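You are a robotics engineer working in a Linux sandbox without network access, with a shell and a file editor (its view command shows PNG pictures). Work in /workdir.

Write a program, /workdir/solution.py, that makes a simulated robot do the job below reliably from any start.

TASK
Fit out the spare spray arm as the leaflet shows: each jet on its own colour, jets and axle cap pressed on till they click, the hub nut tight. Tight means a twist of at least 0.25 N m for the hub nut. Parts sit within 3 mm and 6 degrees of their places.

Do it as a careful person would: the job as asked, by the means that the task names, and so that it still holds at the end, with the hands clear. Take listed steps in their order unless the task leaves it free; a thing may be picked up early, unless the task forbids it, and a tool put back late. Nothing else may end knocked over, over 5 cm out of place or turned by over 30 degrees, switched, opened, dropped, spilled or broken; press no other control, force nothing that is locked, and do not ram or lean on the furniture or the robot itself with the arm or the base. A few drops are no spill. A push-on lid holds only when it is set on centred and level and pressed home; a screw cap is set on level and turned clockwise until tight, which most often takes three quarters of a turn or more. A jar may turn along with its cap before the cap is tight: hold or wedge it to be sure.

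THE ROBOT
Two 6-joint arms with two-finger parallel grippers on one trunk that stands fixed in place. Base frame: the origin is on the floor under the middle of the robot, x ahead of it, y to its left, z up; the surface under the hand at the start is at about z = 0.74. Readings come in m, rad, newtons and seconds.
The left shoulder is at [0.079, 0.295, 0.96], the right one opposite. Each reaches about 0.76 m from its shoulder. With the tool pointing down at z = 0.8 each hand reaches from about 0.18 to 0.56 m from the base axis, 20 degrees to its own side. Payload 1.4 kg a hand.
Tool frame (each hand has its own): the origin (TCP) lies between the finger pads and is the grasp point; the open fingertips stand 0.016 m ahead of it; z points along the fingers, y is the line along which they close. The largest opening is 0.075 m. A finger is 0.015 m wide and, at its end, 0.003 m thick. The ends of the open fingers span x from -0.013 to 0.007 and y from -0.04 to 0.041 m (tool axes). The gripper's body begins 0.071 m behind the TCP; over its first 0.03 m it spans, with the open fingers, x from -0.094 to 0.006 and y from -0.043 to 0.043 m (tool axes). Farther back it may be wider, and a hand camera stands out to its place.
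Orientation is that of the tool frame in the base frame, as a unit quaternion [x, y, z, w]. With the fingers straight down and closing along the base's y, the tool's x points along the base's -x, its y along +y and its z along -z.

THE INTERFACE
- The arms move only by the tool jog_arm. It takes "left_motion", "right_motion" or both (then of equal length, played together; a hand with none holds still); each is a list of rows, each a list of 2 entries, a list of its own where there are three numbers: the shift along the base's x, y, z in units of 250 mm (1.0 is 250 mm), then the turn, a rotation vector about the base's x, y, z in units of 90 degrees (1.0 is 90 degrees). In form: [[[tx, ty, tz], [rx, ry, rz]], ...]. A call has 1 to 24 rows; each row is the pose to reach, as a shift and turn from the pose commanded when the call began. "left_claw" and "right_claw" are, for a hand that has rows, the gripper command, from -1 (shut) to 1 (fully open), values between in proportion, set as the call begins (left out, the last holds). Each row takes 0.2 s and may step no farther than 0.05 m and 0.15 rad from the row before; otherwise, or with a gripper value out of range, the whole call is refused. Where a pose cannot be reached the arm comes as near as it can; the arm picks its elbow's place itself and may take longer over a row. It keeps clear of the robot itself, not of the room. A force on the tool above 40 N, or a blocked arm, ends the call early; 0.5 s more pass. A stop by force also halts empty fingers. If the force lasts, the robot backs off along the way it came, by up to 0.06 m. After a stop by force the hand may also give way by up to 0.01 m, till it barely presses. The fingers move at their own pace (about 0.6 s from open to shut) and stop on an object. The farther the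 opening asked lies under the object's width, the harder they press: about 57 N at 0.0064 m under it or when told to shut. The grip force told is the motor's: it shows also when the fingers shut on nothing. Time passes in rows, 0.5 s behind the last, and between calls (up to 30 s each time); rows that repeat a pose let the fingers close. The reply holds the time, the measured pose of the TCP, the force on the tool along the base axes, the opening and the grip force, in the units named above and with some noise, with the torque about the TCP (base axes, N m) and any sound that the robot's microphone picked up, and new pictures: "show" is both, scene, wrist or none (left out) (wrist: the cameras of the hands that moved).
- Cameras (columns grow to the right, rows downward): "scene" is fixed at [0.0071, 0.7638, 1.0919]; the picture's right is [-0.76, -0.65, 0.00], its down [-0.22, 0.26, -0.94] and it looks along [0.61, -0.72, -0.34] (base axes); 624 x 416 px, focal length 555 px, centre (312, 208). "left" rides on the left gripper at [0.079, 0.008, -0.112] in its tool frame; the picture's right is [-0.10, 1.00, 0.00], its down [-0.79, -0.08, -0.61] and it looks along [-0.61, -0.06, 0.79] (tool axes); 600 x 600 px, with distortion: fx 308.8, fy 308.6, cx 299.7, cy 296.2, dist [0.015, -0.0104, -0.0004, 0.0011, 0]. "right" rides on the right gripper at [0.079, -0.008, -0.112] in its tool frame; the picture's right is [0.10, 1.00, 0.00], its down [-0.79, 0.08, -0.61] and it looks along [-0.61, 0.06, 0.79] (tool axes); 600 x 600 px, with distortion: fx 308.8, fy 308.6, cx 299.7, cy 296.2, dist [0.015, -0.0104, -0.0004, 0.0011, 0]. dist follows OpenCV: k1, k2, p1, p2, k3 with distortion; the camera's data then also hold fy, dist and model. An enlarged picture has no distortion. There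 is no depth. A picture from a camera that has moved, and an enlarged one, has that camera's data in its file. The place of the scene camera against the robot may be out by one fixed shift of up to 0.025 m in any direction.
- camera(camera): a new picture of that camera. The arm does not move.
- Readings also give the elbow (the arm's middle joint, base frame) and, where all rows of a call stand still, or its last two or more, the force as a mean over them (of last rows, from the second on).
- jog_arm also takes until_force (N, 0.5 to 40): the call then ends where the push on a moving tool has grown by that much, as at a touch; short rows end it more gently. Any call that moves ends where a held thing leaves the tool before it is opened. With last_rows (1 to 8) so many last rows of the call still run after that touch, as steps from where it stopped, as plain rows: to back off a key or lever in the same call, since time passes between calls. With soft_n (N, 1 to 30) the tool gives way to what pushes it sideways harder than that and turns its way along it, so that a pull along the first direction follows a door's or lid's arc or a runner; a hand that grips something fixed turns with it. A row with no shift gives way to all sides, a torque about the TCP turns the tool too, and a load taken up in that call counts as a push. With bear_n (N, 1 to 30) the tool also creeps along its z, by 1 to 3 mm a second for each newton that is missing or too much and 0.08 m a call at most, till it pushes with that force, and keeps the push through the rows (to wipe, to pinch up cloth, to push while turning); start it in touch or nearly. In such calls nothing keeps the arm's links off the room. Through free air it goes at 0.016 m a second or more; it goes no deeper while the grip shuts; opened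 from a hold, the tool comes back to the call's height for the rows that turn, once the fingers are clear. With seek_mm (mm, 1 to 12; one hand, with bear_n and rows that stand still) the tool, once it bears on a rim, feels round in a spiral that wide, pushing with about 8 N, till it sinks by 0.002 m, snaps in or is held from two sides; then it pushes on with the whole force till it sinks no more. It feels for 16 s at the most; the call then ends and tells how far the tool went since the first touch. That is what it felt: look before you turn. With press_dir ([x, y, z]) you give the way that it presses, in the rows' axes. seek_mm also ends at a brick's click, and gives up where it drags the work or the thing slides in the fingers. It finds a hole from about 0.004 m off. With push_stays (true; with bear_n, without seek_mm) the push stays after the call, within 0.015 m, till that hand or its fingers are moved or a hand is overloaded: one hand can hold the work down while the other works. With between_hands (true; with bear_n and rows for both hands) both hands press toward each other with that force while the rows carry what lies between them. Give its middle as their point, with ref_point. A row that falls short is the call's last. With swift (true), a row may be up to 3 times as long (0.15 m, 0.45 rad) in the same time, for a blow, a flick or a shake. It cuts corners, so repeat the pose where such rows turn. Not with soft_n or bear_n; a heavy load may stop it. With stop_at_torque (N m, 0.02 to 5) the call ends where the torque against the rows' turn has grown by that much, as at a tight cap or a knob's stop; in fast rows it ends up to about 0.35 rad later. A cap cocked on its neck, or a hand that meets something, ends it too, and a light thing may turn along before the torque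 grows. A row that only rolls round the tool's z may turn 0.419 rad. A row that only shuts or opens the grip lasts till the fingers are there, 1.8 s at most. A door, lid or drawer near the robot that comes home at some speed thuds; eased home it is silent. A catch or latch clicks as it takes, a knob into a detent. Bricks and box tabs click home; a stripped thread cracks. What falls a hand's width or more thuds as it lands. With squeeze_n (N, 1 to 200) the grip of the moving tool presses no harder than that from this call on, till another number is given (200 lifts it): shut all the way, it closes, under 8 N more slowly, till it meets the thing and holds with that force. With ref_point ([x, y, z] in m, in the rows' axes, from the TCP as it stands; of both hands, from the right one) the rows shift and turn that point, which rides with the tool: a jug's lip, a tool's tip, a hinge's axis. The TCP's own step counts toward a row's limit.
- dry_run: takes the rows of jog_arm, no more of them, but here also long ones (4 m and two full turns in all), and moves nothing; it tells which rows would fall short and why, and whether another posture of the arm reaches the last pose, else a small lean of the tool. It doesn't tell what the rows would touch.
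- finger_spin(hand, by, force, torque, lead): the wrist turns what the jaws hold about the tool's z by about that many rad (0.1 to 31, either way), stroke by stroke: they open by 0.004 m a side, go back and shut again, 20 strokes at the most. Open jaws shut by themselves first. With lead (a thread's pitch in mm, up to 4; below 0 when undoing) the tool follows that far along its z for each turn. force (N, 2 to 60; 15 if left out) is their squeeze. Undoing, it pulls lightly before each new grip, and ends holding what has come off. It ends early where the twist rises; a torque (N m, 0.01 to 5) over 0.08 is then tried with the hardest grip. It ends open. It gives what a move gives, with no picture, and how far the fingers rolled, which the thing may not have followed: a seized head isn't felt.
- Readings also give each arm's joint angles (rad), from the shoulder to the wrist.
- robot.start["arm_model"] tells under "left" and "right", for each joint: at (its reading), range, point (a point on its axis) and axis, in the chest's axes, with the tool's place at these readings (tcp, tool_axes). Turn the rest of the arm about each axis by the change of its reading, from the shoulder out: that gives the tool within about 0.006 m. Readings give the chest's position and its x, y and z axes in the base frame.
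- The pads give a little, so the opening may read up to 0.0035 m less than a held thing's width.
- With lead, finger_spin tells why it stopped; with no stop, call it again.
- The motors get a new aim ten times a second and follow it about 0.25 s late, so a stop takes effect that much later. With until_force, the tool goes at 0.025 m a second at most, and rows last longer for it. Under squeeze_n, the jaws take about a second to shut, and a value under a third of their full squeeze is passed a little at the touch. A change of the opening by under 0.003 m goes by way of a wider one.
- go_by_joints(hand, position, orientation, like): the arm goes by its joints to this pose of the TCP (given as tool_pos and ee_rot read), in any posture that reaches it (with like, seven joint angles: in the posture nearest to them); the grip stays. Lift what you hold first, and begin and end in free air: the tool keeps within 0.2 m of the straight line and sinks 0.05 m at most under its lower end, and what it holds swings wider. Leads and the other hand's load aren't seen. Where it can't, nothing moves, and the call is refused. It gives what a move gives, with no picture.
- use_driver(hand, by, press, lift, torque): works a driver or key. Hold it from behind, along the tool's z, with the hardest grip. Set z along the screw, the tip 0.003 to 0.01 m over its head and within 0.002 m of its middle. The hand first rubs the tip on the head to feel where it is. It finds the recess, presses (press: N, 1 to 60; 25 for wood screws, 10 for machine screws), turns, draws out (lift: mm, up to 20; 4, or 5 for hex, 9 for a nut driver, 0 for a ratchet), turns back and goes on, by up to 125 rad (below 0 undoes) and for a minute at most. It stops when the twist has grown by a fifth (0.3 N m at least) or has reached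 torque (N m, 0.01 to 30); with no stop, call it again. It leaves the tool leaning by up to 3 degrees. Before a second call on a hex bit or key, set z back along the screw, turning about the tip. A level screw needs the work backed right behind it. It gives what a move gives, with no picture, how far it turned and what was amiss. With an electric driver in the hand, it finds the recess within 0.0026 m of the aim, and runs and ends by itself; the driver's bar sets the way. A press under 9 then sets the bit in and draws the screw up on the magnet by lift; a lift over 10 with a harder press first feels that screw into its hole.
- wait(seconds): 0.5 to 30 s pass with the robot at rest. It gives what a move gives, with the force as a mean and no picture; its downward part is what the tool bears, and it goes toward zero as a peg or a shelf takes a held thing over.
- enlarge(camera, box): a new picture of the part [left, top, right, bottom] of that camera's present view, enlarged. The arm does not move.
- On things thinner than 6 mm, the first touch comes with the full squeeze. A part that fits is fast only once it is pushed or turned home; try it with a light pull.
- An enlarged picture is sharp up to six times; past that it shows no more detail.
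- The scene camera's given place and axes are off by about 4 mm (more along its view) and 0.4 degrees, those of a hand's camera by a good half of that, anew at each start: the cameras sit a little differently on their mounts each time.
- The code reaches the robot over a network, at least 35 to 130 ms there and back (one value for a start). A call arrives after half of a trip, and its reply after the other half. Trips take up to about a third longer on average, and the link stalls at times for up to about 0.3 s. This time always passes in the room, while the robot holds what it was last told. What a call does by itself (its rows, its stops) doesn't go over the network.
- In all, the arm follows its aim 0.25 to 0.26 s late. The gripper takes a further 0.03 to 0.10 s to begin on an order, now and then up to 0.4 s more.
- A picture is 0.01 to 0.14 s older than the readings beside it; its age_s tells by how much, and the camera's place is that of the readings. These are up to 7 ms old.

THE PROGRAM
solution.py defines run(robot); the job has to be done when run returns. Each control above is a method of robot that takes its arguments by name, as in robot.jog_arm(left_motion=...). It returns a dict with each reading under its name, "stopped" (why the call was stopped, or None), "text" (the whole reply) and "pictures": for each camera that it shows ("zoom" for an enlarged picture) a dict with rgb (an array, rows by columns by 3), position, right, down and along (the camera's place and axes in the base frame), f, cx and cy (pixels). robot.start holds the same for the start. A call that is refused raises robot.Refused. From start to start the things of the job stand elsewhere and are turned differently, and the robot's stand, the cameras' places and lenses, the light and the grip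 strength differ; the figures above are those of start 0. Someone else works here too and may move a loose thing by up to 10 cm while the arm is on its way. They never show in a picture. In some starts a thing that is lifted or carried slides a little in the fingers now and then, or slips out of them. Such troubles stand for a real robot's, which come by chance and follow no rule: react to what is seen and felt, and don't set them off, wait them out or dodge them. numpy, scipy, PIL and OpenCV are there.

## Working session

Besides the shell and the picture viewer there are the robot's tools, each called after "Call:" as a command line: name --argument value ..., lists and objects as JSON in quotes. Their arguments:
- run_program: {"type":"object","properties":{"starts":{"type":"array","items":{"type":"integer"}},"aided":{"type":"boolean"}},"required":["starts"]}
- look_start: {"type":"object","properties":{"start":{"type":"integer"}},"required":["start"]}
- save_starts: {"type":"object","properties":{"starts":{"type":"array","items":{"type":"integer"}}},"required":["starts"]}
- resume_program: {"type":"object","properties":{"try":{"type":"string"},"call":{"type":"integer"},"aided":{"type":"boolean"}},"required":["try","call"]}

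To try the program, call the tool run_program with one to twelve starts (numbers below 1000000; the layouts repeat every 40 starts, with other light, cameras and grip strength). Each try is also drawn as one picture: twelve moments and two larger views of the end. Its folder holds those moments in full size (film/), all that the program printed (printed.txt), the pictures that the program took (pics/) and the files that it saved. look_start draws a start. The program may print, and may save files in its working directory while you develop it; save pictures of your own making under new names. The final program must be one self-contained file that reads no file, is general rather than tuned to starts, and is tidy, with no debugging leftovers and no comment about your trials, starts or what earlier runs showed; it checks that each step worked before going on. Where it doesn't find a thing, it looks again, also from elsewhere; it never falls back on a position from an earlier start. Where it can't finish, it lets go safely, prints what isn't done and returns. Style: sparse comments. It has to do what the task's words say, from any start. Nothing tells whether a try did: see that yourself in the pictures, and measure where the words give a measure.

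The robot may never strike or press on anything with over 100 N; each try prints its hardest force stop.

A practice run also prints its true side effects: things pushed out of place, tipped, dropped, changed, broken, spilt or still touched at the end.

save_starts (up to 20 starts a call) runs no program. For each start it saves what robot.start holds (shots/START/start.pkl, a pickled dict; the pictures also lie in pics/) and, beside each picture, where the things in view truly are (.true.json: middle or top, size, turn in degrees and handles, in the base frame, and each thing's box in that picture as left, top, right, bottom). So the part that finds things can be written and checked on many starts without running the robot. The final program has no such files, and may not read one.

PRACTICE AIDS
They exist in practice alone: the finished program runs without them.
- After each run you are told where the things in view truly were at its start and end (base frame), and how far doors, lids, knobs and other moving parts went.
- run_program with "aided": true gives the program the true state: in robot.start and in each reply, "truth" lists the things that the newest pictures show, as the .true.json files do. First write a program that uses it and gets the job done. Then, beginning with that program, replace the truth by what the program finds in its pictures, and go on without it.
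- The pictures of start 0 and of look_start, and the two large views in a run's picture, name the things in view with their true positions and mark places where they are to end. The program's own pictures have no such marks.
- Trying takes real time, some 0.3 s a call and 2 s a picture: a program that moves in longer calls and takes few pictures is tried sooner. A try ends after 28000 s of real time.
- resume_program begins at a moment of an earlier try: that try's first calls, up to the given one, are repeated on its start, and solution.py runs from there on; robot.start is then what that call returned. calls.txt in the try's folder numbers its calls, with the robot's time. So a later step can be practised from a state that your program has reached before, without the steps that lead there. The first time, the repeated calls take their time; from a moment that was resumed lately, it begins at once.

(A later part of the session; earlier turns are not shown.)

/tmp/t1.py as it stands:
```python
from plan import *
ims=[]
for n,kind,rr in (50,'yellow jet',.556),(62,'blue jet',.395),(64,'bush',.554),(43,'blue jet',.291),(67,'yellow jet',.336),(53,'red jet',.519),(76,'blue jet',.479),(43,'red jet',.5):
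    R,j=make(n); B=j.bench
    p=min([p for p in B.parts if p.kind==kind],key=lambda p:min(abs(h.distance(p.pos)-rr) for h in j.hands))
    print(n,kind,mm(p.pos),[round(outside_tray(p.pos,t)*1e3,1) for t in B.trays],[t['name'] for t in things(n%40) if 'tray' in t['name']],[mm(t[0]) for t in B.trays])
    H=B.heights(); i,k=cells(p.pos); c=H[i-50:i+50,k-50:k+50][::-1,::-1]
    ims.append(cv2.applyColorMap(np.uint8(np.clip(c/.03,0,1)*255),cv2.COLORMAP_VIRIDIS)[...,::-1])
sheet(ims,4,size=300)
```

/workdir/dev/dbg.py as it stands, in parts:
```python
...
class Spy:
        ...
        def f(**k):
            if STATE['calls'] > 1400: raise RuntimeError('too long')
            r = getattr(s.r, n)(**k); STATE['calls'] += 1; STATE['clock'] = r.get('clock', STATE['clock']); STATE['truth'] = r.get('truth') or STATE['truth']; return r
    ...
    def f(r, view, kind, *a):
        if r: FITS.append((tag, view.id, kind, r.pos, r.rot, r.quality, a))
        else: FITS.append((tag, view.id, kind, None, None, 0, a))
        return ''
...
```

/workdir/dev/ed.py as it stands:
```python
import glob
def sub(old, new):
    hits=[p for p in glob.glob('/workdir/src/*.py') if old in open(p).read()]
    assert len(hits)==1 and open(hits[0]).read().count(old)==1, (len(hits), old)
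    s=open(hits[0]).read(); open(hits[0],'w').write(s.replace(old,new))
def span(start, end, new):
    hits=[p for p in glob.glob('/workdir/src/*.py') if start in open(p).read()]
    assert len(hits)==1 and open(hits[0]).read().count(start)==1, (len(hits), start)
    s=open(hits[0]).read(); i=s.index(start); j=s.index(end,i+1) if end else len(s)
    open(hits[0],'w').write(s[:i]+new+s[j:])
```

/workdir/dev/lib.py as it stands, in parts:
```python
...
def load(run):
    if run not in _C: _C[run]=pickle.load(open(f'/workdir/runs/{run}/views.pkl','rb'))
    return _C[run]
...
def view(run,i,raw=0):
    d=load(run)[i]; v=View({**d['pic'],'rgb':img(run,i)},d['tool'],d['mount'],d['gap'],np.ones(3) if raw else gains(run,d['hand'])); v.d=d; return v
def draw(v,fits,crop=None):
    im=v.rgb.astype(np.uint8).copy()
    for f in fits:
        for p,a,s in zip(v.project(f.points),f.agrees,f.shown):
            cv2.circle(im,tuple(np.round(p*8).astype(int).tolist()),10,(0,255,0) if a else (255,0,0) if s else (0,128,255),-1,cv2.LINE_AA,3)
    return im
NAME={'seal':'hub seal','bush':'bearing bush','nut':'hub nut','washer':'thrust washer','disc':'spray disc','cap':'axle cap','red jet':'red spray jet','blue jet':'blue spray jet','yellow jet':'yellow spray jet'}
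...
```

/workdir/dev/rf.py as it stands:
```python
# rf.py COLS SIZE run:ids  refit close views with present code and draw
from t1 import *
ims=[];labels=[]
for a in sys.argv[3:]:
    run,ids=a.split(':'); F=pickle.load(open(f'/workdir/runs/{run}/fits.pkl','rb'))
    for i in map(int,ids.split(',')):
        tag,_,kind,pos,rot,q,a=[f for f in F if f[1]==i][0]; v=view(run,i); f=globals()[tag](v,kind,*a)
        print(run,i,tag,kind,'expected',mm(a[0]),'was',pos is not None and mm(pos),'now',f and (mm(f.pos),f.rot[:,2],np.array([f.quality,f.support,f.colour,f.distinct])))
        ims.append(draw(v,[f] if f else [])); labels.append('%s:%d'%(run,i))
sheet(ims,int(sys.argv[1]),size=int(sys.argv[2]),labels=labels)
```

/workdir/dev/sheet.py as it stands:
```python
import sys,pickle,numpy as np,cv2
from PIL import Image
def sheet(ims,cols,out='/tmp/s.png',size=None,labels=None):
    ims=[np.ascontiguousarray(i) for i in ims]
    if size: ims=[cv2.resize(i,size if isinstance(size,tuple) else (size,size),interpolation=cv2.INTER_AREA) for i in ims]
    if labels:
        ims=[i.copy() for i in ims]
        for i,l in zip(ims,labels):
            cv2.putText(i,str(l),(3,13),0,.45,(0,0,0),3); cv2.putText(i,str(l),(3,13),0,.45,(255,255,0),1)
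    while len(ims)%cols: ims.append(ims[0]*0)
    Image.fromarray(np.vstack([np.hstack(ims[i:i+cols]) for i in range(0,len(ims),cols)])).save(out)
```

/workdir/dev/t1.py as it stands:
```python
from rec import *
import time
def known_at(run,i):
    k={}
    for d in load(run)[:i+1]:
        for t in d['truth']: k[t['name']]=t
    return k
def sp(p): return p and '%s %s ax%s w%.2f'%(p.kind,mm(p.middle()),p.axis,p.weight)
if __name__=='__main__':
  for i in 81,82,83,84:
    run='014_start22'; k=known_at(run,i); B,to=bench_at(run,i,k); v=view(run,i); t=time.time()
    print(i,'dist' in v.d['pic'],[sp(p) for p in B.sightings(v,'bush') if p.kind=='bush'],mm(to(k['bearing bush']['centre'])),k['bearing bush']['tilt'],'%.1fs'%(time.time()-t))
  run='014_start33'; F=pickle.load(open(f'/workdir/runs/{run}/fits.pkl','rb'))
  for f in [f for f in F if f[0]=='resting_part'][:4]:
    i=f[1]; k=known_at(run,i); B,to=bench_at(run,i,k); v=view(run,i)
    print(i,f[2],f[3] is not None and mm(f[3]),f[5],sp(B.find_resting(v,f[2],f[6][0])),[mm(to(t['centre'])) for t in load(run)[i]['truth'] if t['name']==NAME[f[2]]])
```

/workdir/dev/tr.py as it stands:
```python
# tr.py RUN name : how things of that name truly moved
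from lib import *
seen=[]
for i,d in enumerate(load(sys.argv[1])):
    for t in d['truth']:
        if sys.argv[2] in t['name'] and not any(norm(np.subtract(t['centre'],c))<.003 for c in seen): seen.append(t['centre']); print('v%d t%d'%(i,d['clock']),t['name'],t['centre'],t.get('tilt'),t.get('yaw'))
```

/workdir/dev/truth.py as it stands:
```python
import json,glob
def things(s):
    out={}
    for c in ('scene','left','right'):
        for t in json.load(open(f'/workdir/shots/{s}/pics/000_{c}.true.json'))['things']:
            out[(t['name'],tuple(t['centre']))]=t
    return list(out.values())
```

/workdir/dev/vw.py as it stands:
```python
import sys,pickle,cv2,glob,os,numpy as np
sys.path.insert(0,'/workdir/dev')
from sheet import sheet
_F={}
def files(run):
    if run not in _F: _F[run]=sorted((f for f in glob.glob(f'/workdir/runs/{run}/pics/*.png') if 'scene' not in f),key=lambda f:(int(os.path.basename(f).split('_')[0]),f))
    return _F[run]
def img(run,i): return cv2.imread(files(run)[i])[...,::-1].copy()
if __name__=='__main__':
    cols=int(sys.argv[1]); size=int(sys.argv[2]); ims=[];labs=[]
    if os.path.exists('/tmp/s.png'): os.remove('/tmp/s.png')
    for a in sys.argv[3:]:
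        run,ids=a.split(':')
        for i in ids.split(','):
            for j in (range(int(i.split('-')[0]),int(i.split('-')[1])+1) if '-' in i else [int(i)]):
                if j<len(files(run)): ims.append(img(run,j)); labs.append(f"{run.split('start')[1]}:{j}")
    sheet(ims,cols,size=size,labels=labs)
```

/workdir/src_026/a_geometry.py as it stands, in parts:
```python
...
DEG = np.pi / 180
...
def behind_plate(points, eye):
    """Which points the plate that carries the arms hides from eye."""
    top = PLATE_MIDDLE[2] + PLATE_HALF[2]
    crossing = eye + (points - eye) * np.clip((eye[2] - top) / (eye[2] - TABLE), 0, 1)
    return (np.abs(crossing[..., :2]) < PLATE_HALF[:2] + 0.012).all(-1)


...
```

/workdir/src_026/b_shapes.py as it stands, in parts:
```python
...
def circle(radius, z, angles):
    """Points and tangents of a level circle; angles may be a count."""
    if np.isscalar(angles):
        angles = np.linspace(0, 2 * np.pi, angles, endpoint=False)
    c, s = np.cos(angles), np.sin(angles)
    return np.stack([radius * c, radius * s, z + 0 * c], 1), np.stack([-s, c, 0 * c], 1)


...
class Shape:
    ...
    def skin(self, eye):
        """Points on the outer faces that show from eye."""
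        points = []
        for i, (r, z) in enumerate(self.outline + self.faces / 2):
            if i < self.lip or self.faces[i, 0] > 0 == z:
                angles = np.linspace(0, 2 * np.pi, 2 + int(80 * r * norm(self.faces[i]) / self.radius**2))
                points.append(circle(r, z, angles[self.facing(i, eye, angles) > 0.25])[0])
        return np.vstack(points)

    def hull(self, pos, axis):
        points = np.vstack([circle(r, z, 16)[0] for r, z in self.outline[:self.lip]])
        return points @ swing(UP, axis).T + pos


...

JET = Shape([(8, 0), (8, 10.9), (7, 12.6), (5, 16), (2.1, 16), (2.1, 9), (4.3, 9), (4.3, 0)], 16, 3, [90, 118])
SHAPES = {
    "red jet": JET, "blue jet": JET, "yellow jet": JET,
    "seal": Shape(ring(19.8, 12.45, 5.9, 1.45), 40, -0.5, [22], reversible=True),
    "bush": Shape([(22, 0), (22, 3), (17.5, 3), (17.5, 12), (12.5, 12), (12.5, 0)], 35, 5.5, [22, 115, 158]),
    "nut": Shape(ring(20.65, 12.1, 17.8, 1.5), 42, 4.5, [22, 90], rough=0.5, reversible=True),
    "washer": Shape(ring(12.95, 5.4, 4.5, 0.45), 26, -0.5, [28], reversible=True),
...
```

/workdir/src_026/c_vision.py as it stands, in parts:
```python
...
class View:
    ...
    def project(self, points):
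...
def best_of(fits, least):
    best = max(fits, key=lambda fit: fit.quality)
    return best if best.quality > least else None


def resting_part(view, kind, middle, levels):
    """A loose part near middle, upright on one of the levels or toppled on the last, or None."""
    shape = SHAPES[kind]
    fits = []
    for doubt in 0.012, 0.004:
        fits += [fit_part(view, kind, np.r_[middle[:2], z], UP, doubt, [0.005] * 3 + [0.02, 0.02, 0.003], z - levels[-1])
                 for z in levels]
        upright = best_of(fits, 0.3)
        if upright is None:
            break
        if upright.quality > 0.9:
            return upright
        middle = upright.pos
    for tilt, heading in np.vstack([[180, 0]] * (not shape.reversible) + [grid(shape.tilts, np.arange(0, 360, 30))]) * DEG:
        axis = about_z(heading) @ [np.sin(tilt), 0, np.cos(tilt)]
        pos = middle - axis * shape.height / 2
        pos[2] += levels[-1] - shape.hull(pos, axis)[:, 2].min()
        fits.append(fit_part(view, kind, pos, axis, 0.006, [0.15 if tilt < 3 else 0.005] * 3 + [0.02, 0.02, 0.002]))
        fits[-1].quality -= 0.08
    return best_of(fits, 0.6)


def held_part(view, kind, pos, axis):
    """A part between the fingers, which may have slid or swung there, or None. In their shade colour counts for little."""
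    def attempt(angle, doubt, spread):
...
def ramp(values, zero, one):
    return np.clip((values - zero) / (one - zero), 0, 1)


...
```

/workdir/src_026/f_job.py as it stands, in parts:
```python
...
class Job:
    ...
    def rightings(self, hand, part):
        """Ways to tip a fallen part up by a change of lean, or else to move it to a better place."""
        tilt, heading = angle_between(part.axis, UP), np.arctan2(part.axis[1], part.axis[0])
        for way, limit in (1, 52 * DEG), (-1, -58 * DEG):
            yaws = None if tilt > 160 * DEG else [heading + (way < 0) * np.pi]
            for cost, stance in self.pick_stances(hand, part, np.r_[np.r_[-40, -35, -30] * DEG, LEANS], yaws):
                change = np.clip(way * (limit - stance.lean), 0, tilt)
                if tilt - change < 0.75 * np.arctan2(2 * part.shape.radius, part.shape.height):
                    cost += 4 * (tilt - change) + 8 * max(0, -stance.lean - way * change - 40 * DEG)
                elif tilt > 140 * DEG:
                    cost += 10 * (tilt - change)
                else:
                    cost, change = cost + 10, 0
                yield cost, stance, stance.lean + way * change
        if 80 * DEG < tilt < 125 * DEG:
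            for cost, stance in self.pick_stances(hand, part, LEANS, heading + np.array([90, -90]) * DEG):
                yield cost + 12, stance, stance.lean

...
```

```bash
cd /workdir/dev; export OMP_NUM_THREADS=1 OPENBLAS_NUM_THREADS=1; grep -E "resting_part v[0-9]+ red" ../runs/026_start53/log.txt | cut -c1-150 | tail -16; python3 rf.py 3 380 026_start53:63,65,68,69,71,74 | cut -c1-220; python3 tr.py 026_start53 'red spray jet' | head -30 | cut -c1-160
```

```text
 resting_part v118 red jet (360.7,-68.0,748.0) [0.740] = fit(360.5,-67.5,745.9)(0.00,-0.00,1.00) s0.72 n103 q0.80 
 resting_part v142 red jet (361.6,-67.7,740.0) [0.740] = fit(360.4,-67.9,756.4)(0.00,0.00,-1.00) s0.84 n146 q0.76 
 resting_part v143 red jet (360.4,-67.9,748.0) [0.740] = fit(360.3,-68.6,745.5)(0.00,-0.00,1.00) s0.75 n108 q0.82 
 resting_part v167 red jet (363.5,-67.9,740.0) [0.740] = fit(361.4,-69.8,756.6)(0.00,0.00,-1.00) s0.83 n146 q0.75 
 resting_part v168 red jet (361.4,-69.8,748.0) [0.740] = fit(361.3,-69.7,745.4)(-0.00,-0.00,1.00) s0.74 n104 q0.82 
 resting_part v227 red jet (366.7,-66.0,740.0) [0.740] = fit(363.5,-68.1,756.5)(0.00,-0.00,-1.00) s0.86 n149 q0.78 
 resting_part v228 red jet (363.5,-68.1,749.1) [0.740] = fit(363.8,-68.5,745.5)(-0.00,-0.00,1.00) s0.77 n108 q0.84 
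 resting_part v264 red jet (373.2,-80.9,748.0) [0.740] = fit(371.1,-82.4,745.0)(0.00,0.00,1.00) s0.76 n109 q0.83 
 resting_part v290 red jet (370.9,-79.7,748.0) [0.740] = fit(367.8,-80.6,745.5)(0.00,-0.00,1.00) s0.79 n114 q0.85 
 resting_part v315 red jet (331.0,-33.2,748.0) [0.740] = fit(329.2,-34.5,745.9)(0.00,-0.00,1.00) s0.74 n106 q0.82 
 resting_part v343 red jet (329.3,-30.0,740.0) [0.740] = fit(327.1,-32.5,756.3)(0.00,0.00,-1.00) s0.90 n155 q0.82 
 resting_part v344 red jet (327.1,-32.5,748.0) [0.740] = fit(326.0,-31.4,746.0)(0.00,-0.00,1.00) s0.76 n108 q0.83 
 resting_part v380 red jet (350.5,-53.2,740.0) [0.740] = fit(349.3,-54.7,756.4)(0.00,0.00,-1.00) s0.90 n155 q0.82 
 resting_part v381 red jet (349.3,-54.7,748.0) [0.740] = fit(348.6,-53.4,745.3)(-0.00,-0.00,1.00) s0.77 n108 q0.84 
 resting_part v409 red jet (351.5,-52.3,740.0) [0.740] = fit(348.3,-54.2,756.7)(0.00,0.00,-1.00) s0.86 n148 q0.78 
 resting_part v410 red jet (348.3,-54.2,748.0) [0.740] = fit(348.7,-54.4,745.4)(0.00,-0.00,1.00) s0.76 n107 q0.83 
026_start53 63 resting_part red jet expected [574.1 232.7 748.5] was [577.8 238.2 752.5] now (array([577.8, 238.2, 752.5]), array([-0.48, -0.71, -0.51]), array([0.92, 1.  , 1.  , 1.  ]))
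026_start53 65 resting_part red jet expected [362.6  69.  748. ] was False now None
026_start53 68 resting_part red jet expected [353.9  19.6 750.8] was [351.5  19.1 745.1] now (array([351.5,  19.1, 745.1]), array([0., 0., 1.]), array([0.84, 0.78, 1.  , 1.  ]))
026_start53 69 held_part red jet expected [ 470.4 -186.3  778.8] was [ 469.5 -186.5  782.2] now (array([ 469.5, -186.5,  782.2]), array([-0.23, -0.07,  0.97]), array([0.71, 0.72, 1.  , 1.  ]))
026_start53 71 held_part red jet expected [ 472.9 -186.   779.5] was [ 472.7 -186.   780. ] now (array([ 472.7, -186. ,  780. ]), array([-0.01, -0.01,  1.  ]), array([0.73, 0.74, 0.97, 0.94]))
026_start53 74 held_part red jet expected [ 472.5 -186.2  776.7] was [ 472.5 -186.2  776.8] now (array([ 472.5, -186.2,  776.8]), array([ 0.  , -0.01,  1.  ]), array([0.75, 0.76, 0.97, 1.  ]))
v2 t13 red spray jet [0.58, 0.237, 0.748] 120 141.0
v2 t13 red spray jet [0.605, 0.17, 0.748] 0 -80.0
v21 t123 red spray jet [0.48, 0.207, 0.792] 0 -59.0
v23 t129 red spray jet [0.48, 0.209, 0.778] 0 -59.0
v24 t139 red spray jet [0.481, 0.209, 0.766] 0 -59.0
v64 t380 red spray jet [0.36, 0.02, 0.748] 180 -1.0
v69 t429 red spray jet [0.478, -0.184, 0.782] 180 -23.0
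v71 t433 red spray jet [0.481, -0.182, 0.779] 167 -43.0
v73 t438 red spray jet [0.481, -0.183, 0.774] 167 -43.0
v86 t471 red spray jet [0.48, -0.184, 0.777] 167 -43.0
v88 t476 red spray jet [0.484, 0.209, 0.766] 0 -59.0
v89 t489 red spray jet [0.36, -0.055, 0.748] 180 -8.0
v107 t543 red spray jet [0.478, -0.184, 0.774] 167 -42.0
v111 t553 red spray jet [0.477, -0.184, 0.777] 167 -42.0
v114 t569 red spray jet [0.369, -0.065, 0.748] 180 1.0
v119 t592 red spray jet [0.476, -0.184, 0.786] 179 -11.0
v129 t618 red spray jet [0.475, -0.184, 0.774] 167 -31.0
v133 t628 red spray jet [0.487, 0.209, 0.766] 0 -60.0
v145 t675 red spray jet [0.475, -0.185, 0.783] 179 -4.0
v173 t762 red spray jet [0.472, -0.184, 0.783] 180 4.0
v179 t772 red spray jet [0.473, -0.185, 0.779] 167 -15.0
v187 t792 red spray jet [0.472, -0.185, 0.774] 167 -16.0
v188 t795 red spray jet [0.47, -0.186, 0.778] 167 -7.0
v191 t802 red spray jet [0.49, 0.209, 0.766] 0 -61.0
v196 t813 red spray jet [0.469, -0.186, 0.781] 179 3.0
v229 t948 red spray jet [0.468, -0.187, 0.784] 178 1.0
v233 t957 red spray jet [0.469, -0.184, 0.774] 167 -9.0
v250 t997 red spray jet [0.493, 0.208, 0.766] 0 -62.0
v256 t1007 red spray jet [0.465, -0.185, 0.783] 174 -10.0
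v259 t1024 red spray jet [0.378, -0.079, 0.748] 180 8.0
```

View /tmp/s.png

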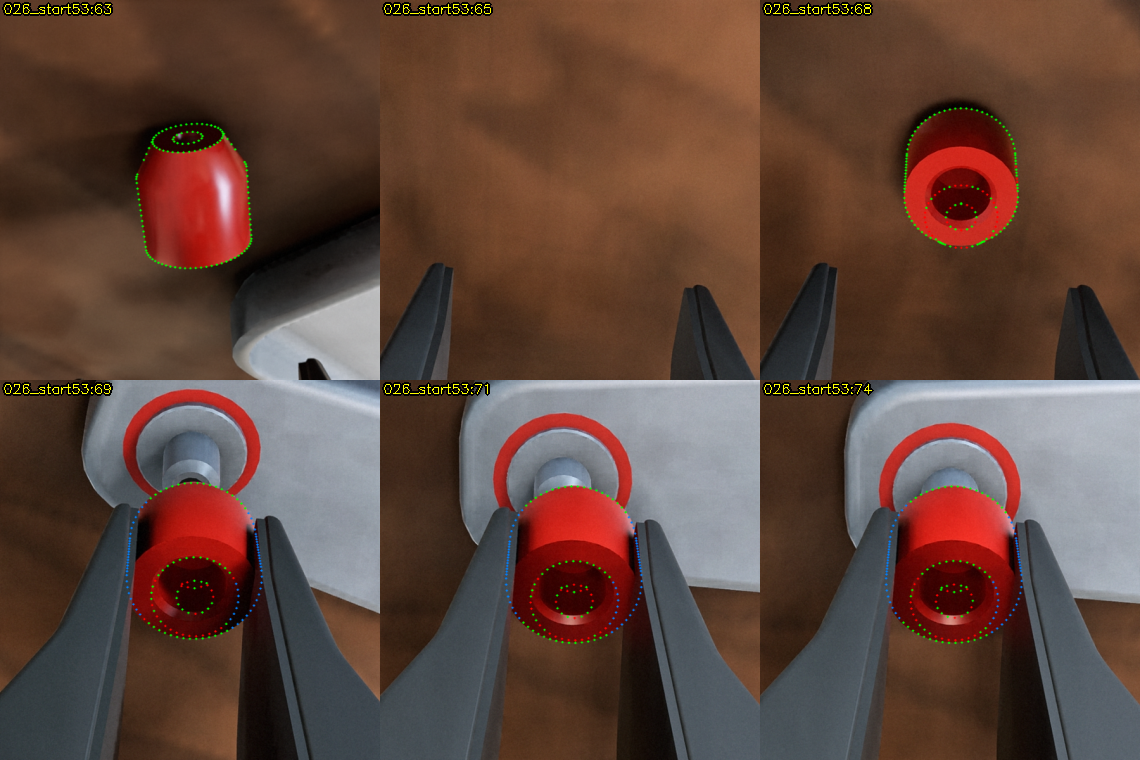

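```bash
cd /workdir; grep -c "not in the fingers" runs/02[3-6]_*/log.txt runs/014_*/log.txt | grep -v ":0"; grep -h "^SETBACK" runs/02[4-6]_*/log.txt | sed -E 's/.* : //; s/ t[0-9]+$//; s/(red|blue|yellow) //' | sort | uniq -c | sort -rn; cd dev; export OMP_NUM_THREADS=1 OPENBLAS_NUM_THREADS=1; cat > t5.py <<'EOF'
# t5.py run:ids : all hypotheses of resting_part
from t1 import *
import lib
ims=[];labels=[]
_bo=best_of
def spy(fits,least):
    if least==0.6: spy.f=fits
    return _bo(fits,least)
resting_part.__globals__['best_of']=spy
for a in sys.argv[1:]:
    run,ids=a.split(':'); F=pickle.load(open(f'/workdir/runs/{run}/fits.pkl','rb'))
    for i in map(int,ids.split(',')):
        tag,_,kind,pos,rot,q,a=[f for f in F if f[1]==i][0]; v=view(run,i); spy.f=[]; f=resting_part(v,kind,*a)
        fs=sorted(spy.f or [f],key=lambda f:-f.quality)
        print(run,i,kind,[t['tilt'] for t in v.d['truth'] if t['name']==NAME[kind]],' | '.join('t%d q%.2f s%.2f c%.2f d%.2f z%.1f'%(np.arccos(np.clip(f.rot[2,2],-1,1))/DEG,f.quality,f.support,f.colour,f.distinct,(SHAPES[kind].hull(f.pos,f.rot[:,2])[:,2].min()-a[1][-1])*1e3) for f in fs[:4]))
        g=[f for f in fs if f.rot[2,2]<-.99] or fs
        ims.append(draw(v,g[:1])); labels.append('%s:%d'%(run,i))
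sheet(ims[:6],3,size=400,labels=labels)
EOF
python3 t5.py 026_start53:68,118,143,168,228,264,290,315
```

```text
runs/023_start25/log.txt:1
runs/023_start38/log.txt:1
runs/014_start22/log.txt:1
      6 the nut is not to be seen on the hub
      6 the fingers came down on something beside the jet
      2 the bush sits badly in the fingers
026_start53 68 red jet [180, 0] t0 q0.84 s0.78 c1.00 d1.00 z5.0 | t0 q0.84 s0.77 c1.00 d1.00 z5.0 | t179 q0.76 s0.84 c1.00 d1.00 z0.2 | t93 q0.69 s0.67 c1.00 d1.00 z-1.8
026_start53 118 red jet [180, 0] t0 q0.80 s0.72 c1.00 d1.00 z5.9 | t0 q0.80 s0.72 c1.00 d1.00 z5.9 | t179 q0.76 s0.84 c1.00 d1.00 z1.1 | t89 q0.70 s0.68 c1.00 d1.00 z-0.1
026_start53 143 red jet [167, 0] t0 q0.82 s0.75 c1.00 d1.00 z5.4 | t0 q0.82 s0.74 c1.00 d1.00 z5.5 | t179 q0.77 s0.85 c1.00 d1.00 z0.7 | t117 q0.72 s0.72 c1.00 d1.00 z-0.3
026_start53 168 red jet [180, 0] t0 q0.83 s0.75 c1.00 d1.00 z5.4 | t0 q0.82 s0.74 c1.00 d1.00 z5.4 | t179 q0.76 s0.84 c1.00 d1.00 z0.9 | t88 q0.69 s0.67 c1.00 d1.00 z-0.5
026_start53 228 red jet [180, 0] t0 q0.84 s0.77 c1.00 d1.00 z5.5 | t0 q0.83 s0.76 c1.00 d1.00 z5.5 | t179 q0.75 s0.83 c1.00 d1.00 z0.9 | t87 q0.71 s0.70 c1.00 d1.00 z-0.3
026_start53 264 red jet [180, 0] t0 q0.83 s0.76 c1.00 d1.00 z5.0 | t0 q0.83 s0.76 c1.00 d1.00 z5.0 | t179 q0.76 s0.84 c1.00 d1.00 z0.3 | t118 q0.69 s0.67 c1.00 d1.00 z-0.1
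026_start53 290 red jet [180, 0] t0 q0.85 s0.79 c1.00 d1.00 z5.5 | t0 q0.85 s0.78 c1.00 d1.00 z5.5 | t179 q0.76 s0.84 c1.00 d1.00 z0.7 | t89 q0.66 s0.63 c1.00 d1.00 z0.4
026_start53 315 red jet [180, 0] t0 q0.81 s0.73 c1.00 d1.00 z5.9 | t0 q0.81 s0.73 c1.00 d1.00 z5.9 | t179 q0.76 s0.84 c1.00 d1.00 z1.1 | t90 q0.71 s0.70 c1.00 d1.00 z-0.7
```

View /tmp/s.png

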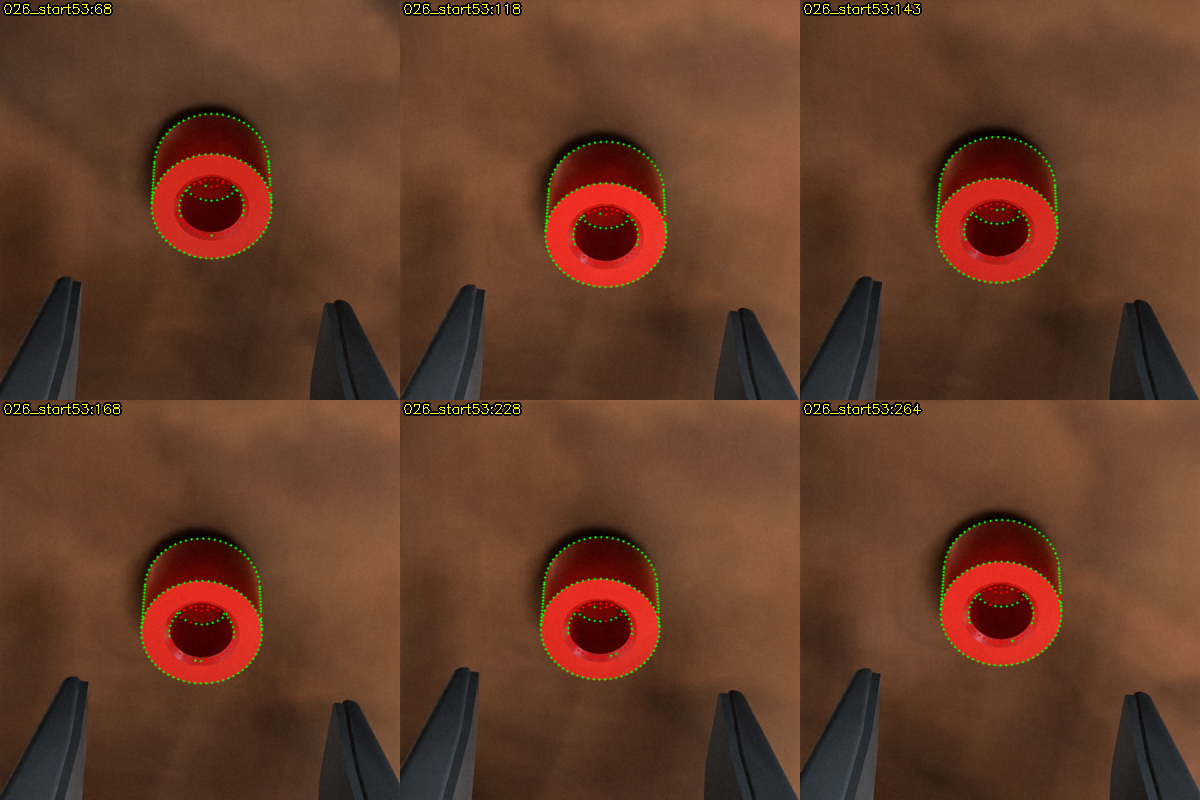

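```bash
cd /workdir/dev; export OMP_NUM_THREADS=1 OPENBLAS_NUM_THREADS=1; grep -l "nut is not to be seen" ../runs/02[4-6]_*/log.txt; python3 - <<'EOF'
from ed import *
sub("(2.1, 16), (2.1, 9), (4.3, 9), (4.3, 0)]","(2.1, 16), (2.1, 14), (4.3, 14), (4.3, 0)]")
sub('''        fits[-1].quality -= 0.08
    return best_of(fits, 0.6)
''','''        fits[-1].quality -= 0.08
    for fit in fits:
        hovering = np.abs(shape.hull(fit.pos, fit.rot[:, 2])[:, 2].min() - levels).min()
        fit.quality -= 0.08 * ramp(hovering, 0.002, 0.006)
    return best_of(fits, 0.58)
''')
sub('''        for way, limit in (1, 52 * DEG), (-1, -58 * DEG):
''','''        # Leaning far back, the gripper's body comes down before a small part does.
        for way, limit in (1, 52 * DEG), (-1, -(56 if part.shape.radius > 0.021 else 42) * DEG):
''')
EOF
python3 t5.py 026_start53:68,118,143,168,228,264,290,315 | cut -c1-140; python3 exam.py 024,025,026 2>&1 | grep -v 025_start21 | cut -c1-130 | tail -60; cat plan2.py
```

```text
../runs/024_start12/log.txt
../runs/024_start17/log.txt
../runs/024_start24/log.txt
026_start53 68 red jet [180, 0] t0 q0.78 s0.77 c1.00 d1.00 z5.0
026_start53 118 red jet [180, 0] t179 q0.76 s0.84 c1.00 d1.00 z1.1
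026_start53 143 red jet [167, 0] t179 q0.76 s0.84 c1.00 d1.00 z0.7
026_start53 168 red jet [180, 0] t179 q0.77 s0.85 c1.00 d1.00 z0.9
026_start53 228 red jet [180, 0] t179 q0.77 s0.85 c1.00 d1.00 z0.9
026_start53 264 red jet [180, 0] t179 q0.76 s0.84 c1.00 d1.00 z0.3
026_start53 290 red jet [180, 0] t0 q0.78 s0.79 c1.00 d1.00 z5.5
026_start53 315 red jet [180, 0] t179 q0.75 s0.83 c1.00 d1.00 z1.2
rest red jet 100 none 0 low [0.9  0.92 0.94 0.94 0.94] moved [0.08 0.06]
rest blue jet 118 none 1 low [0.89 0.92 0.92 0.92 0.93] moved [9.91 0.62]
rest yellow jet 76 none 0 low [0.71 0.91 0.93 0.93 0.93] moved [0.44 0.42]
rest seal 38 none 0 low [0.72 0.84 0.98 0.99 1.  ] moved [0.02 0.01]
rest bush 41 none 0 low [0.76 0.91 0.91 0.92 0.93] moved [0.07 0.02]
rest nut 37 none 0 low [0.93 0.96 0.97 0.97 0.97] moved [0.21 0.1 ]
rest washer 33 none 0 low [0.97 0.98 0.99 1.   1.  ] moved [0.48 0.01]
rest disc 34 none 0 low [0.94 0.96 0.96 0.96 0.97] moved [0.09 0.05]
rest cap 39 none 0 low [0.9  0.91 0.92 0.92 0.94] moved [0.02 0.01]
held red jet 75 none 0 low [0.69 0.71 0.75 0.86 0.86] moved [0.11 0.09]
held blue jet 107 none 0 low [0.81 0.84 0.85 0.86 0.87] moved [2.39 0.1 ]
held yellow jet 74 none 0 low [0.86 0.87 0.87 0.88 0.89] moved [0.15 0.12]
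held seal 39 none 0 low [0.93 0.94 0.94 0.95 0.95] moved [1.78 0.01]
held bush 38 none 0 low [0.63 0.65 0.66 0.68 0.69] moved [2.97 0.01]
held nut 35 none 0 low [0.95 0.99 0.99 1.   1.  ] moved [0.01 0.  ]
held washer 62 none 0 low [0.92 0.92 0.93 0.94 0.94] moved [0.11 0.07]
held disc 34 none 0 low [0.7  0.86 0.86 0.87 0.87] moved [0.01 0.  ]
held cap 37 none 0 low [0.8  0.9  0.9  0.9  0.92] moved [0.02 0.  ]
part red jet 71 none 0 low [0.88 0.88 0.9  0.91 0.92] moved [0.07 0.06]
part blue jet 109 none 0 low [0.89 0.9  0.9  0.91 0.91] moved [0.22 0.14]
part yellow jet 72 none 0 low [0.83 0.85 0.86 0.86 0.87] moved [0.15 0.09]
part seal 34 none 0 low [0.75 0.8  0.8  0.81 0.82] moved [0.06 0.  ]
part bush 34 none 0 low [0.78 0.8  0.84 0.87 0.87] moved [0.04 0.03]
part nut 136 none 0 low [0.98 0.98 0.99 0.99 0.99] moved [0.45 0.2 ]
part washer 34 none 0 low [0.99 0.99 0.99 0.99 0.99] moved [0.08 0.01]
part disc 34 none 0 low [0.94 0.98 0.98 0.99 0.99] moved [0. 0.]
part cap 34 none 0 low [0.88 0.89 0.91 0.92 0.92] moved [0.07 0.05]
 024_start16 68 held bush d1 tilt1 was 0.83 [0.75 0.75 1.   1.   0.56]
 024_start16 71 part bush d1 tilt0 was 0.80 [0.8  0.71 1.   1.   0.17]
 024_start36 72 held bush d1 tilt0 was 0.80 [0.71 0.71 1.   1.   0.11]
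 024_start4 118 held disc d4 tilt1 was 0.75 [0.7  0.7  1.   1.   0.52]
 025_start23 78 held bush d3 tilt0 was 0.77 [0.68 0.68 1.   1.   0.28]
 025_start27 80 held bush d2 tilt0 was 0.74 [0.63 0.63 1.   1.   0.28]
 025_start31 84 held bush d2 tilt0 was 0.85 [0.79 0.79 1.   1.   0.3 ]
 025_start32 80 held bush d1 tilt0 was 0.78 [0.69 0.69 1.   1.   0.02]
 025_start35 73 part seal d3 tilt0 was 0.74 [0.75 0.9  1.   0.81 0.91]
 025_start39 56 rest yellow jet d5 tilt0 was 0.89 [0.71 0.82 0.81 1.   0.01]
 026_start21 83 part bush d1 tilt0 was 0.78 [0.78 0.85 1.   0.87 0.17]
FALSE 026_start21 114 rest washer d25 tilt0 was 1.00 [1.   1.   1.   1.   0.03]
 026_start41 81 rest bush d2 tilt0 was 0.76 [0.76 0.92 1.   0.8  0.13]
 026_start48 79 held bush d1 tilt1 was 0.65 [0.65 0.65 1.   1.   0.28]
 026_start53 69 held red jet d2 tilt180 was 0.71 [ 0.71  0.73  1.    1.   13.54]
 026_start53 71 held red jet d2 tilt167 was 0.72 [0.69 0.7  0.97 0.94 0.43]
 026_start53 74 held red jet d1 tilt166 was 0.75 [0.75 0.76 0.97 1.   0.58]
 026_start58 41 rest blue jet d5 tilt0 was 0.64 [0.96 0.94 1.   1.   0.03]
 026_start59 41 rest blue jet d1 tilt0 was 0.00 None
 026_start62 81 held bush d3 tilt1 was 0.80 [0.8  0.8  1.   1.   0.48]
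 026_start73 79 held bush d3 tilt0 was 0.66 [0.66 0.66 1.   1.   0.24]
 026_start79 84 rest seal d3 tilt0 was 0.74 [0.72 0.6  1.   1.   0.07]
# fallen parts: python3 plan2.py N
from plan import *
CASES=[('red jet',90),('red jet',118),('red jet',180),('cap',90),('cap',180),('bush',180),('bush',115),('nut',90),('disc',180),('disc',165)]
def settle(p):
    t=angle_between(p.axis,UP)/DEG; sh=p.shape; crit={'bush':77}.get(p.kind,np.arctan2(2*sh.radius,sh.height)/DEG)
    if sh.reversible and t>90: t=180-t; p.axis=-p.axis
    t=0 if t<crit else min([x for x in sh.tilts if x>80]+[180],key=lambda x:abs(x-t))
    h=np.arctan2(p.axis[1],p.axis[0]); m=p.middle()
    p.axis=UP if t==0 else about_z(h)@[np.sin(t*DEG),0,np.cos(t*DEG)]; p.pos=m-p.axis*sh.height/2; p.pos[2]+=TABLE-p.hull()[:,2].min(); return t
_sd=J.set_down
def sd(s,*a): p=_sd(s,*a); s.R.log.append('->%d'%settle(p)); return p
J.set_down=sd
def two(n):
    R,j=make(n); rng=np.random.default_rng(n+5); kind,tilt=CASES[n%len(CASES)]; B=j.bench
    ps=[p for p in B.parts if p.kind==kind]
    if not ps: return ''
    p=ps[0]; B.parts=[q for q in B.parts if q is p or q.kind!=kind]
    p.axis=about_z(rng.uniform(0,6.3))@[np.sin(tilt*DEG),0,np.cos(tilt*DEG)]; z=B.floor(p.pos); p.pos[2]+=z-p.hull()[:,2].min()
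    head='%d %s %d %s'%(n,kind,tilt,mm(p.pos))
    try:
        for h in j.hands: j.park(h)
        j.fetch([s for s in B.seats if s.kind==kind][0]); R.log.append('OK')
    except Setback as e: R.log.append('SETBACK %s'%e)
    except Exception: R.log.append(traceback.format_exc())
    out=[]
    for l in R.log:
        w=l.replace(kind,'').split()
        w=' '.join(w[1:5]+w[7:8]) if w[0]=='pick' else [x for x in w if x[0]=='l'][0] if w[0]=='setdown' else l[:50]
        if not out or w[:12]!=out[-1][:12]: out.append(w)
    return head+': '+' | '.join(out)+'\n'
if __name__=='__main__':
    cv2.setNumThreads(1)
    for o in multiprocessing.Pool(2).imap(two,eval(sys.argv[1])): print(o,end='',flush=True)
```

```bash
cd /workdir/dev; export OMP_NUM_THREADS=1 OPENBLAS_NUM_THREADS=1; cat > /tmp/z.py <<'EOF'
import sys; sys.path.insert(0,'/workdir/dev')
from t1 import *
ims=[]
run='026_start53'; F=pickle.load(open(f'/workdir/runs/{run}/fits.pkl','rb'))
for i in 118,:
    tag,_,kind,pos,rot,q,a=[f for f in F if f[1]==i][0]; v=view(run,i); f=resting_part(v,kind,*a)
    c=v.project(f.pos).astype(int); im=v.rgb.astype(np.uint8); h=110
    crop=cv2.resize(im[c[1]-h:c[1]+h,c[0]-h:c[0]+h],None,fx=2,fy=2,interpolation=cv2.INTER_CUBIC); ims.append(crop.copy())
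    for r,z,col in (5,0,(0,255,0)),(4.1,1,(255,255,0)),(4.1,6,(0,255,255)):
        for p in v.project(circle(r,z,40)[0]@f.rot.T+f.pos): cv2.circle(crop,tuple(((p-c+h+.5)*2).astype(int).tolist()),1,col,-1)
    ims.append(crop)
v=view('026_start59',41); ims.append(v.rgb.astype(np.uint8))
sheet(ims,3,size=440,labels=['a','b','59:41'])
EOF
python3 /tmp/z.py; grep -B3 -A8 "resting_part v41" ../runs/026_start59/log.txt | cut -c1-150
```

```text
 plan_pick blue jet(218.9,269.1,740.5) w0.40 seat[blue jet 72] = [L (y20 l-5 s0.0 r0) None] 
	 l 209.8 n14 (220.1,270.5,818.5) (20.1,-4.9) lag(1.1,1.4,-1.5) (0.3,0.0,-0.1) F(3.7,-0.4,-1.7) M(0.03,-0.07,-0.03) gap(48.6)   
	 l 211.8 n4 (219.7,270.5,793.5) (19.9,-5.0) lag(-0.0,0.4,1.1) (0.3,0.1,-0.3) F(3.1,1.2,-0.6) M(-0.01,0.07,-0.03) gap(22.4)   
 resting_part v41 blue jet (219.8,270.2,748.5) [0.740] = None 
 >free_hands  t212 c136
	 l 215.6 n7 (257.7,253.4,873.5) (-10.1,-10.0) lag(-0.6,-1.6,0.6) (-0.2,0.0,0.5) F(-4.2,1.2,1.1) M(-0.04,-0.01,0.06) gap(74.9)   
 sight_arm v42 = [(420.2,-59.7,739.0) R(0.1,0.1,0.0)] 
 plan_pick blue jet(219.6,270.2,741.1) w0.40 seat[blue jet 72] = [L (y0 l-10 s0.0 r0) None] 
	 l 221.3 n5 (220.1,270.7,822.8) (-0.5,-10.1) lag(0.1,0.5,1.9) (0.2,0.1,-0.4) F(0.0,0.0,2.3) M(0.03,0.08,0.01) gap(49.0)   
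	 l 223.2 n4 (220.5,270.5,793.9) (-0.4,-10.1) lag(-0.6,0.2,0.9) (-0.0,0.1,-0.3) F(-0.5,-0.2,2.8) M(0.07,0.04,-0.02) gap(23.1)   
 resting_part v44 blue jet (220.6,270.2,749.1) [0.740] = fit(221.4,270.5,741.2)(-0.00,0.00,1.00) s0.94 n147 q0.96 
 plan_pick blue jet(221.4,270.5,741.2) w1.00 seat[blue jet 72] [L (y0 l-10 s0.0 r0)] = [L (y0 l-10 s-2.5 r0) None] 
```

View /tmp/s.png

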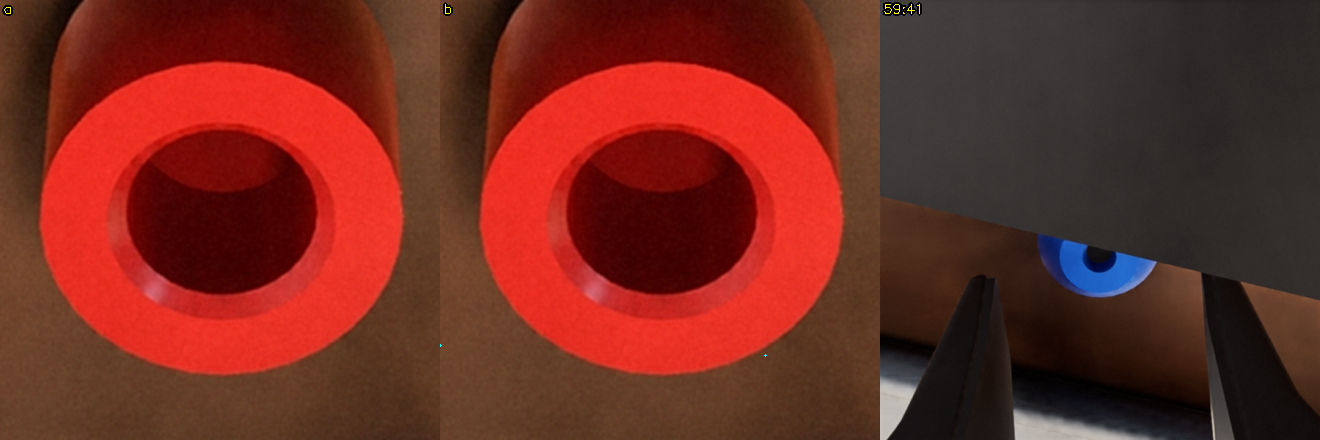

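```bash
cd /workdir/dev; export OMP_NUM_THREADS=1 OPENBLAS_NUM_THREADS=1; python3 - <<'EOF'
from ed import *
sub("(2.1, 16), (2.1, 14), (4.3, 14), (4.3, 0)]","(2.1, 16), (2.1, 10), (4.2, 10), (4.2, 0.8)]")
sub("if i < self.lip or self.faces[i, 0] > 0 == z:","if i < self.lip or i == len(self.outline) - 1:")
sub("PLATE_HALF[:2] + 0.012","PLATE_HALF[:2] + 0.024")
EOF
sed -i 's/least==0.6/least>0.5/' t5.py; python3 t5.py 026_start53:68,118,143,168,228,264,290,315,142,167,62,63 | cut -c1-140; python3 exam.py 025,026 resting_part,held_part "red jet,yellow jet" 2>&1 | grep -v 025_start21 | cut -c1-130 | tail -60; timeout 500 python3 plan2.py 'range(0,30)' | cut -c1-260
```

```text
026_start53 68 red jet [180, 0] t179 q0.86 s0.94 c1.00 d1.00 z0.4 | t0 q0.78 s0.77 c1.00 d1.00 z5.0 | t0 q0.78 s0.77 c1.00 d1.00 z5.0 | t93 
026_start53 118 red jet [180, 0] t179 q0.85 s0.93 c1.00 d1.00 z1.3 | t0 q0.72 s0.71 c1.00 d1.00 z5.9 | t0 q0.72 s0.71 c1.00 d1.00 z5.9 | t89
026_start53 143 red jet [167, 0] t179 q0.84 s0.92 c1.00 d1.00 z0.8 | t0 q0.76 s0.75 c1.00 d1.00 z5.4 | t0 q0.75 s0.75 c1.00 d1.00 z5.5 | t11
026_start53 168 red jet [180, 0] t179 q0.84 s0.92 c1.00 d1.00 z1.0 | t0 q0.75 s0.74 c1.00 d1.00 z5.4 | t0 q0.75 s0.74 c1.00 d1.00 z5.4 | t88
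026_start53 228 red jet [180, 0] t179 q0.85 s0.93 c1.00 d1.00 z1.0 | t0 q0.76 s0.76 c1.00 d1.00 z5.5 | t0 q0.76 s0.76 c1.00 d1.00 z5.5 | t87
026_start53 264 red jet [180, 0] t179 q0.85 s0.93 c1.00 d1.00 z0.4 | t0 q0.77 s0.75 c1.00 d1.00 z5.0 | t0 q0.77 s0.75 c1.00 d1.00 z5.0 | t11
026_start53 290 red jet [180, 0] t179 q0.88 s0.96 c1.00 d1.00 z0.9 | t0 q0.78 s0.78 c1.00 d1.00 z5.6 | t0 q0.77 s0.77 c1.00 d1.00 z5.5 | t89
026_start53 315 red jet [180, 0] t179 q0.86 s0.94 c1.00 d1.00 z1.3 | t0 q0.73 s0.73 c1.00 d1.00 z5.9 | t0 q0.73 s0.72 c1.00 d1.00 z5.9 | t91
026_start53 142 red jet [167, 0] t179 q0.76 s0.84 c1.00 d1.00 z1.0 | t0 q0.72 s0.60 c1.00 d1.00 z1.5 | t0 q0.72 s0.60 c1.00 d1.00 z1.6 | t92
026_start53 167 red jet [180, 0] t179 q0.75 s0.83 c1.00 d1.00 z1.1 | t0 q0.70 s0.57 c1.00 d1.00 z1.4 | t0 q0.69 s0.56 c1.00 d1.00 z1.4 | t12
026_start53 62 red jet [120, 0] t120 q0.90 s0.97 c1.00 d1.00 z0.2 | t123 q0.61 s0.56 c1.00 d1.00 z-2.1 | t114 q0.58 s0.51 c1.00 d1.00 z0.1 |
026_start53 63 red jet [120, 0] t120 q0.92 s1.00 c1.00 d1.00 z0.0 | t90 q0.65 s0.62 c1.00 d1.00 z-2.2 | t90 q0.57 s0.50 c1.00 d1.00 z0.7 | t
rest red jet 65 none 0 low [0.9  0.92 0.95 0.96 0.96] moved [0.08 0.05]
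rest yellow jet 52 none 0 low [0.71 0.93 0.94 0.95 0.95] moved [0.44 0.42]
held red jet 50 none 0 low [0.68 0.7  0.73 0.89 0.9 ] moved [0.04 0.03]
held yellow jet 50 none 0 low [0.91 0.92 0.93 0.93 0.93] moved [0.04 0.02]
 025_start39 56 rest yellow jet d5 tilt0 was 0.89 [0.71 0.82 0.81 1.   0.01]
 026_start53 69 held red jet d2 tilt180 was 0.71 [ 0.7   0.71  1.    1.   13.54]
 026_start53 71 held red jet d2 tilt167 was 0.72 [0.68 0.69 0.97 0.94 0.6 ]
 026_start53 74 held red jet d1 tilt166 was 0.75 [0.73 0.73 0.97 1.   0.55]
0 red jet 90 [349. 441. 748.]: l r0.322 (y110 l35 room0.1 | l-41 | ->0 | OK
1 red jet 118 [353.  116.  752.1]: r r0.509 (y14 l45 room0.0 | l-42 | ->0 | OK
2 red jet 180 [677. 385. 756.]: l r0.623 (y-22 l55 room0.0 | l-41 | ->90 | r r0.423 (y45 l-5 room0.0 | l52 | ->0 | OK
3 cap 90 [ 569.  -355.   754.9]: r r0.512 (y298 l35 room0.1 | l-41 | ->0 | OK
4 cap 180 [ 363. -429.  759.]: r r0.329 (y0 l48 room0.7 | l-41 | ->90 | r r0.380 (y-65 l-14 room0.0 | l52 | ->0 | OK
5 bush 180 [535. 269. 756.]: l r0.476 (y-3 l55 room0.0 | l-56 | ->0 | OK
6 bush 115 [433.  362.  765.2]: l r0.378 (y46 l-14 room0.0 | l52 | ->0 | OK
7 nut 90 [427.  430.  764.6]: l r0.389 (y90 l-20 room0.0 | l51 | ->0 | OK
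8 disc 180 [ 575.  -364.   753.2]: r r0.519 (y12 l53 room0.0 | HIT r set_down 41.2 (array([-94.,  20., -60.]), ar | l-56 | ->0 | HIT r after set_down 3.5 (array([-94.,  20., -60.] | OK
9 disc 165 [ 377. -497.  760.]: r r0.373 (y-20 l48 room0.0 | l-56 | ->165 | r r0.373 (y12 l53 room0.0 | l-56 | ->0 | OK
10 red jet 90 [237. -24. 748.]: r r0.328 (y70 l-25 room0.0 | l-25 | ->90 | l r0.475 (y308 l35 room0.0 | l-41 | ->0 | OK
11 red jet 118 [452.  144.  756.2]: l r0.422 (y-65 l25 room3.8 | HIT l pick red jet 4.1 (array([ -4.2, -17. ,  15.9 | l25 | ->90 | r r0.408 (y40 l35 room0.0 | l-41 | ->0 | OK
12 red jet 180 [337.  97. 756.]: r r0.484 (y35 l55 room0.0 | l-41 | ->90 | r r0.380 (y-65 l-14 room0.0 | l52 | ->0 | OK
13 cap 90 [ 291.  -214.   750.9]: r r0.246 (y324 l10 room0.0 | l-42 | ->0 | OK
14 cap 180 [ 304. -502.  759.]: r r0.317 (y0 l48 room0.0 | l-41 | ->90 | r r0.378 (y-51 l-10 room0.0 | l51 | ->0 | OK
15 bush 180 [323.  93. 752.]: r r0.473 (y56 l55 room0.0 | l-56 | ->0 | OK
16 bush 115 [245.  318.  760.9]: l r0.186 (y11 l-5 room0.0 | l-5 | ->115 | r r0.469 (y50 l35 room0.0 | l-56 | ->0 | OK
17 nut 90 [421.  194.  760.6]: l r0.376 (y312 l35 room0.0 | l-41 | ->0 | OK
18 disc 180 [ 386.  -349.   753.2]: r r0.330 (y-8 l55 room0.0 | l-56 | ->0 | OK
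19 disc 165 [ 595.  -340.   756.1]: r r0.536 (y-33 l53 room0.5 | l-56 | ->0 | OK
20 red jet 90 [341.  286.  751.9]: l r0.281 (y58 l-5 room0.2 | l52 | ->0 | OK
21 red jet 118 [244.  350.  752.2]: l r0.191 (y357 l-14 room0.3 | l-14 | ->118 | r r0.456 (y48 l45 room0.0 | l-42 | ->0 | OK
22 red jet 180 [592.  69. 756.]: r r0.647 (y10 l55 room0.5 | l-41 | ->90 | r r0.368 (y97 l35 room0.0 | l-41 | ->0 | OK
23 cap 90 [ 310.  -214.   750.9]: r r0.264 (y-52 l0 room0.9 | l52 | ->0 | OK
24 cap 180 [ 708. -383.  755.]: r r0.653 (y-37 l55 room0.0 | l-41 | ->90 | r r0.380 (y-60 l-14 room0.0 | l52 | ->0 | OK
25 bush 180 [674.  72. 752.]: l r0.655 (y0 l48 room0.0 | l-56 | ->0 | OK
26 bush 115 [353.  519.  760.8]: l r0.366 (y-33 l-14 room0.6 | l52 | ->0 | OK
27 nut 90 [421.  346.  764.4]: l r0.364 (y57 l-20 room0.1 | l51 | ->0 | OK
28 disc 180 [ 437.  -451.   757.2]: r r0.406 (y-80 l48 room0.0 | l-56 | ->0 | OK
29 disc 165 [ 540.  -482.   760.1]: r r0.513 (y-6 l53 room0.0 | l-56 | ->165 | r r0.325 (y28 l53 room0.0 | l-56 | ->0 | OK
```

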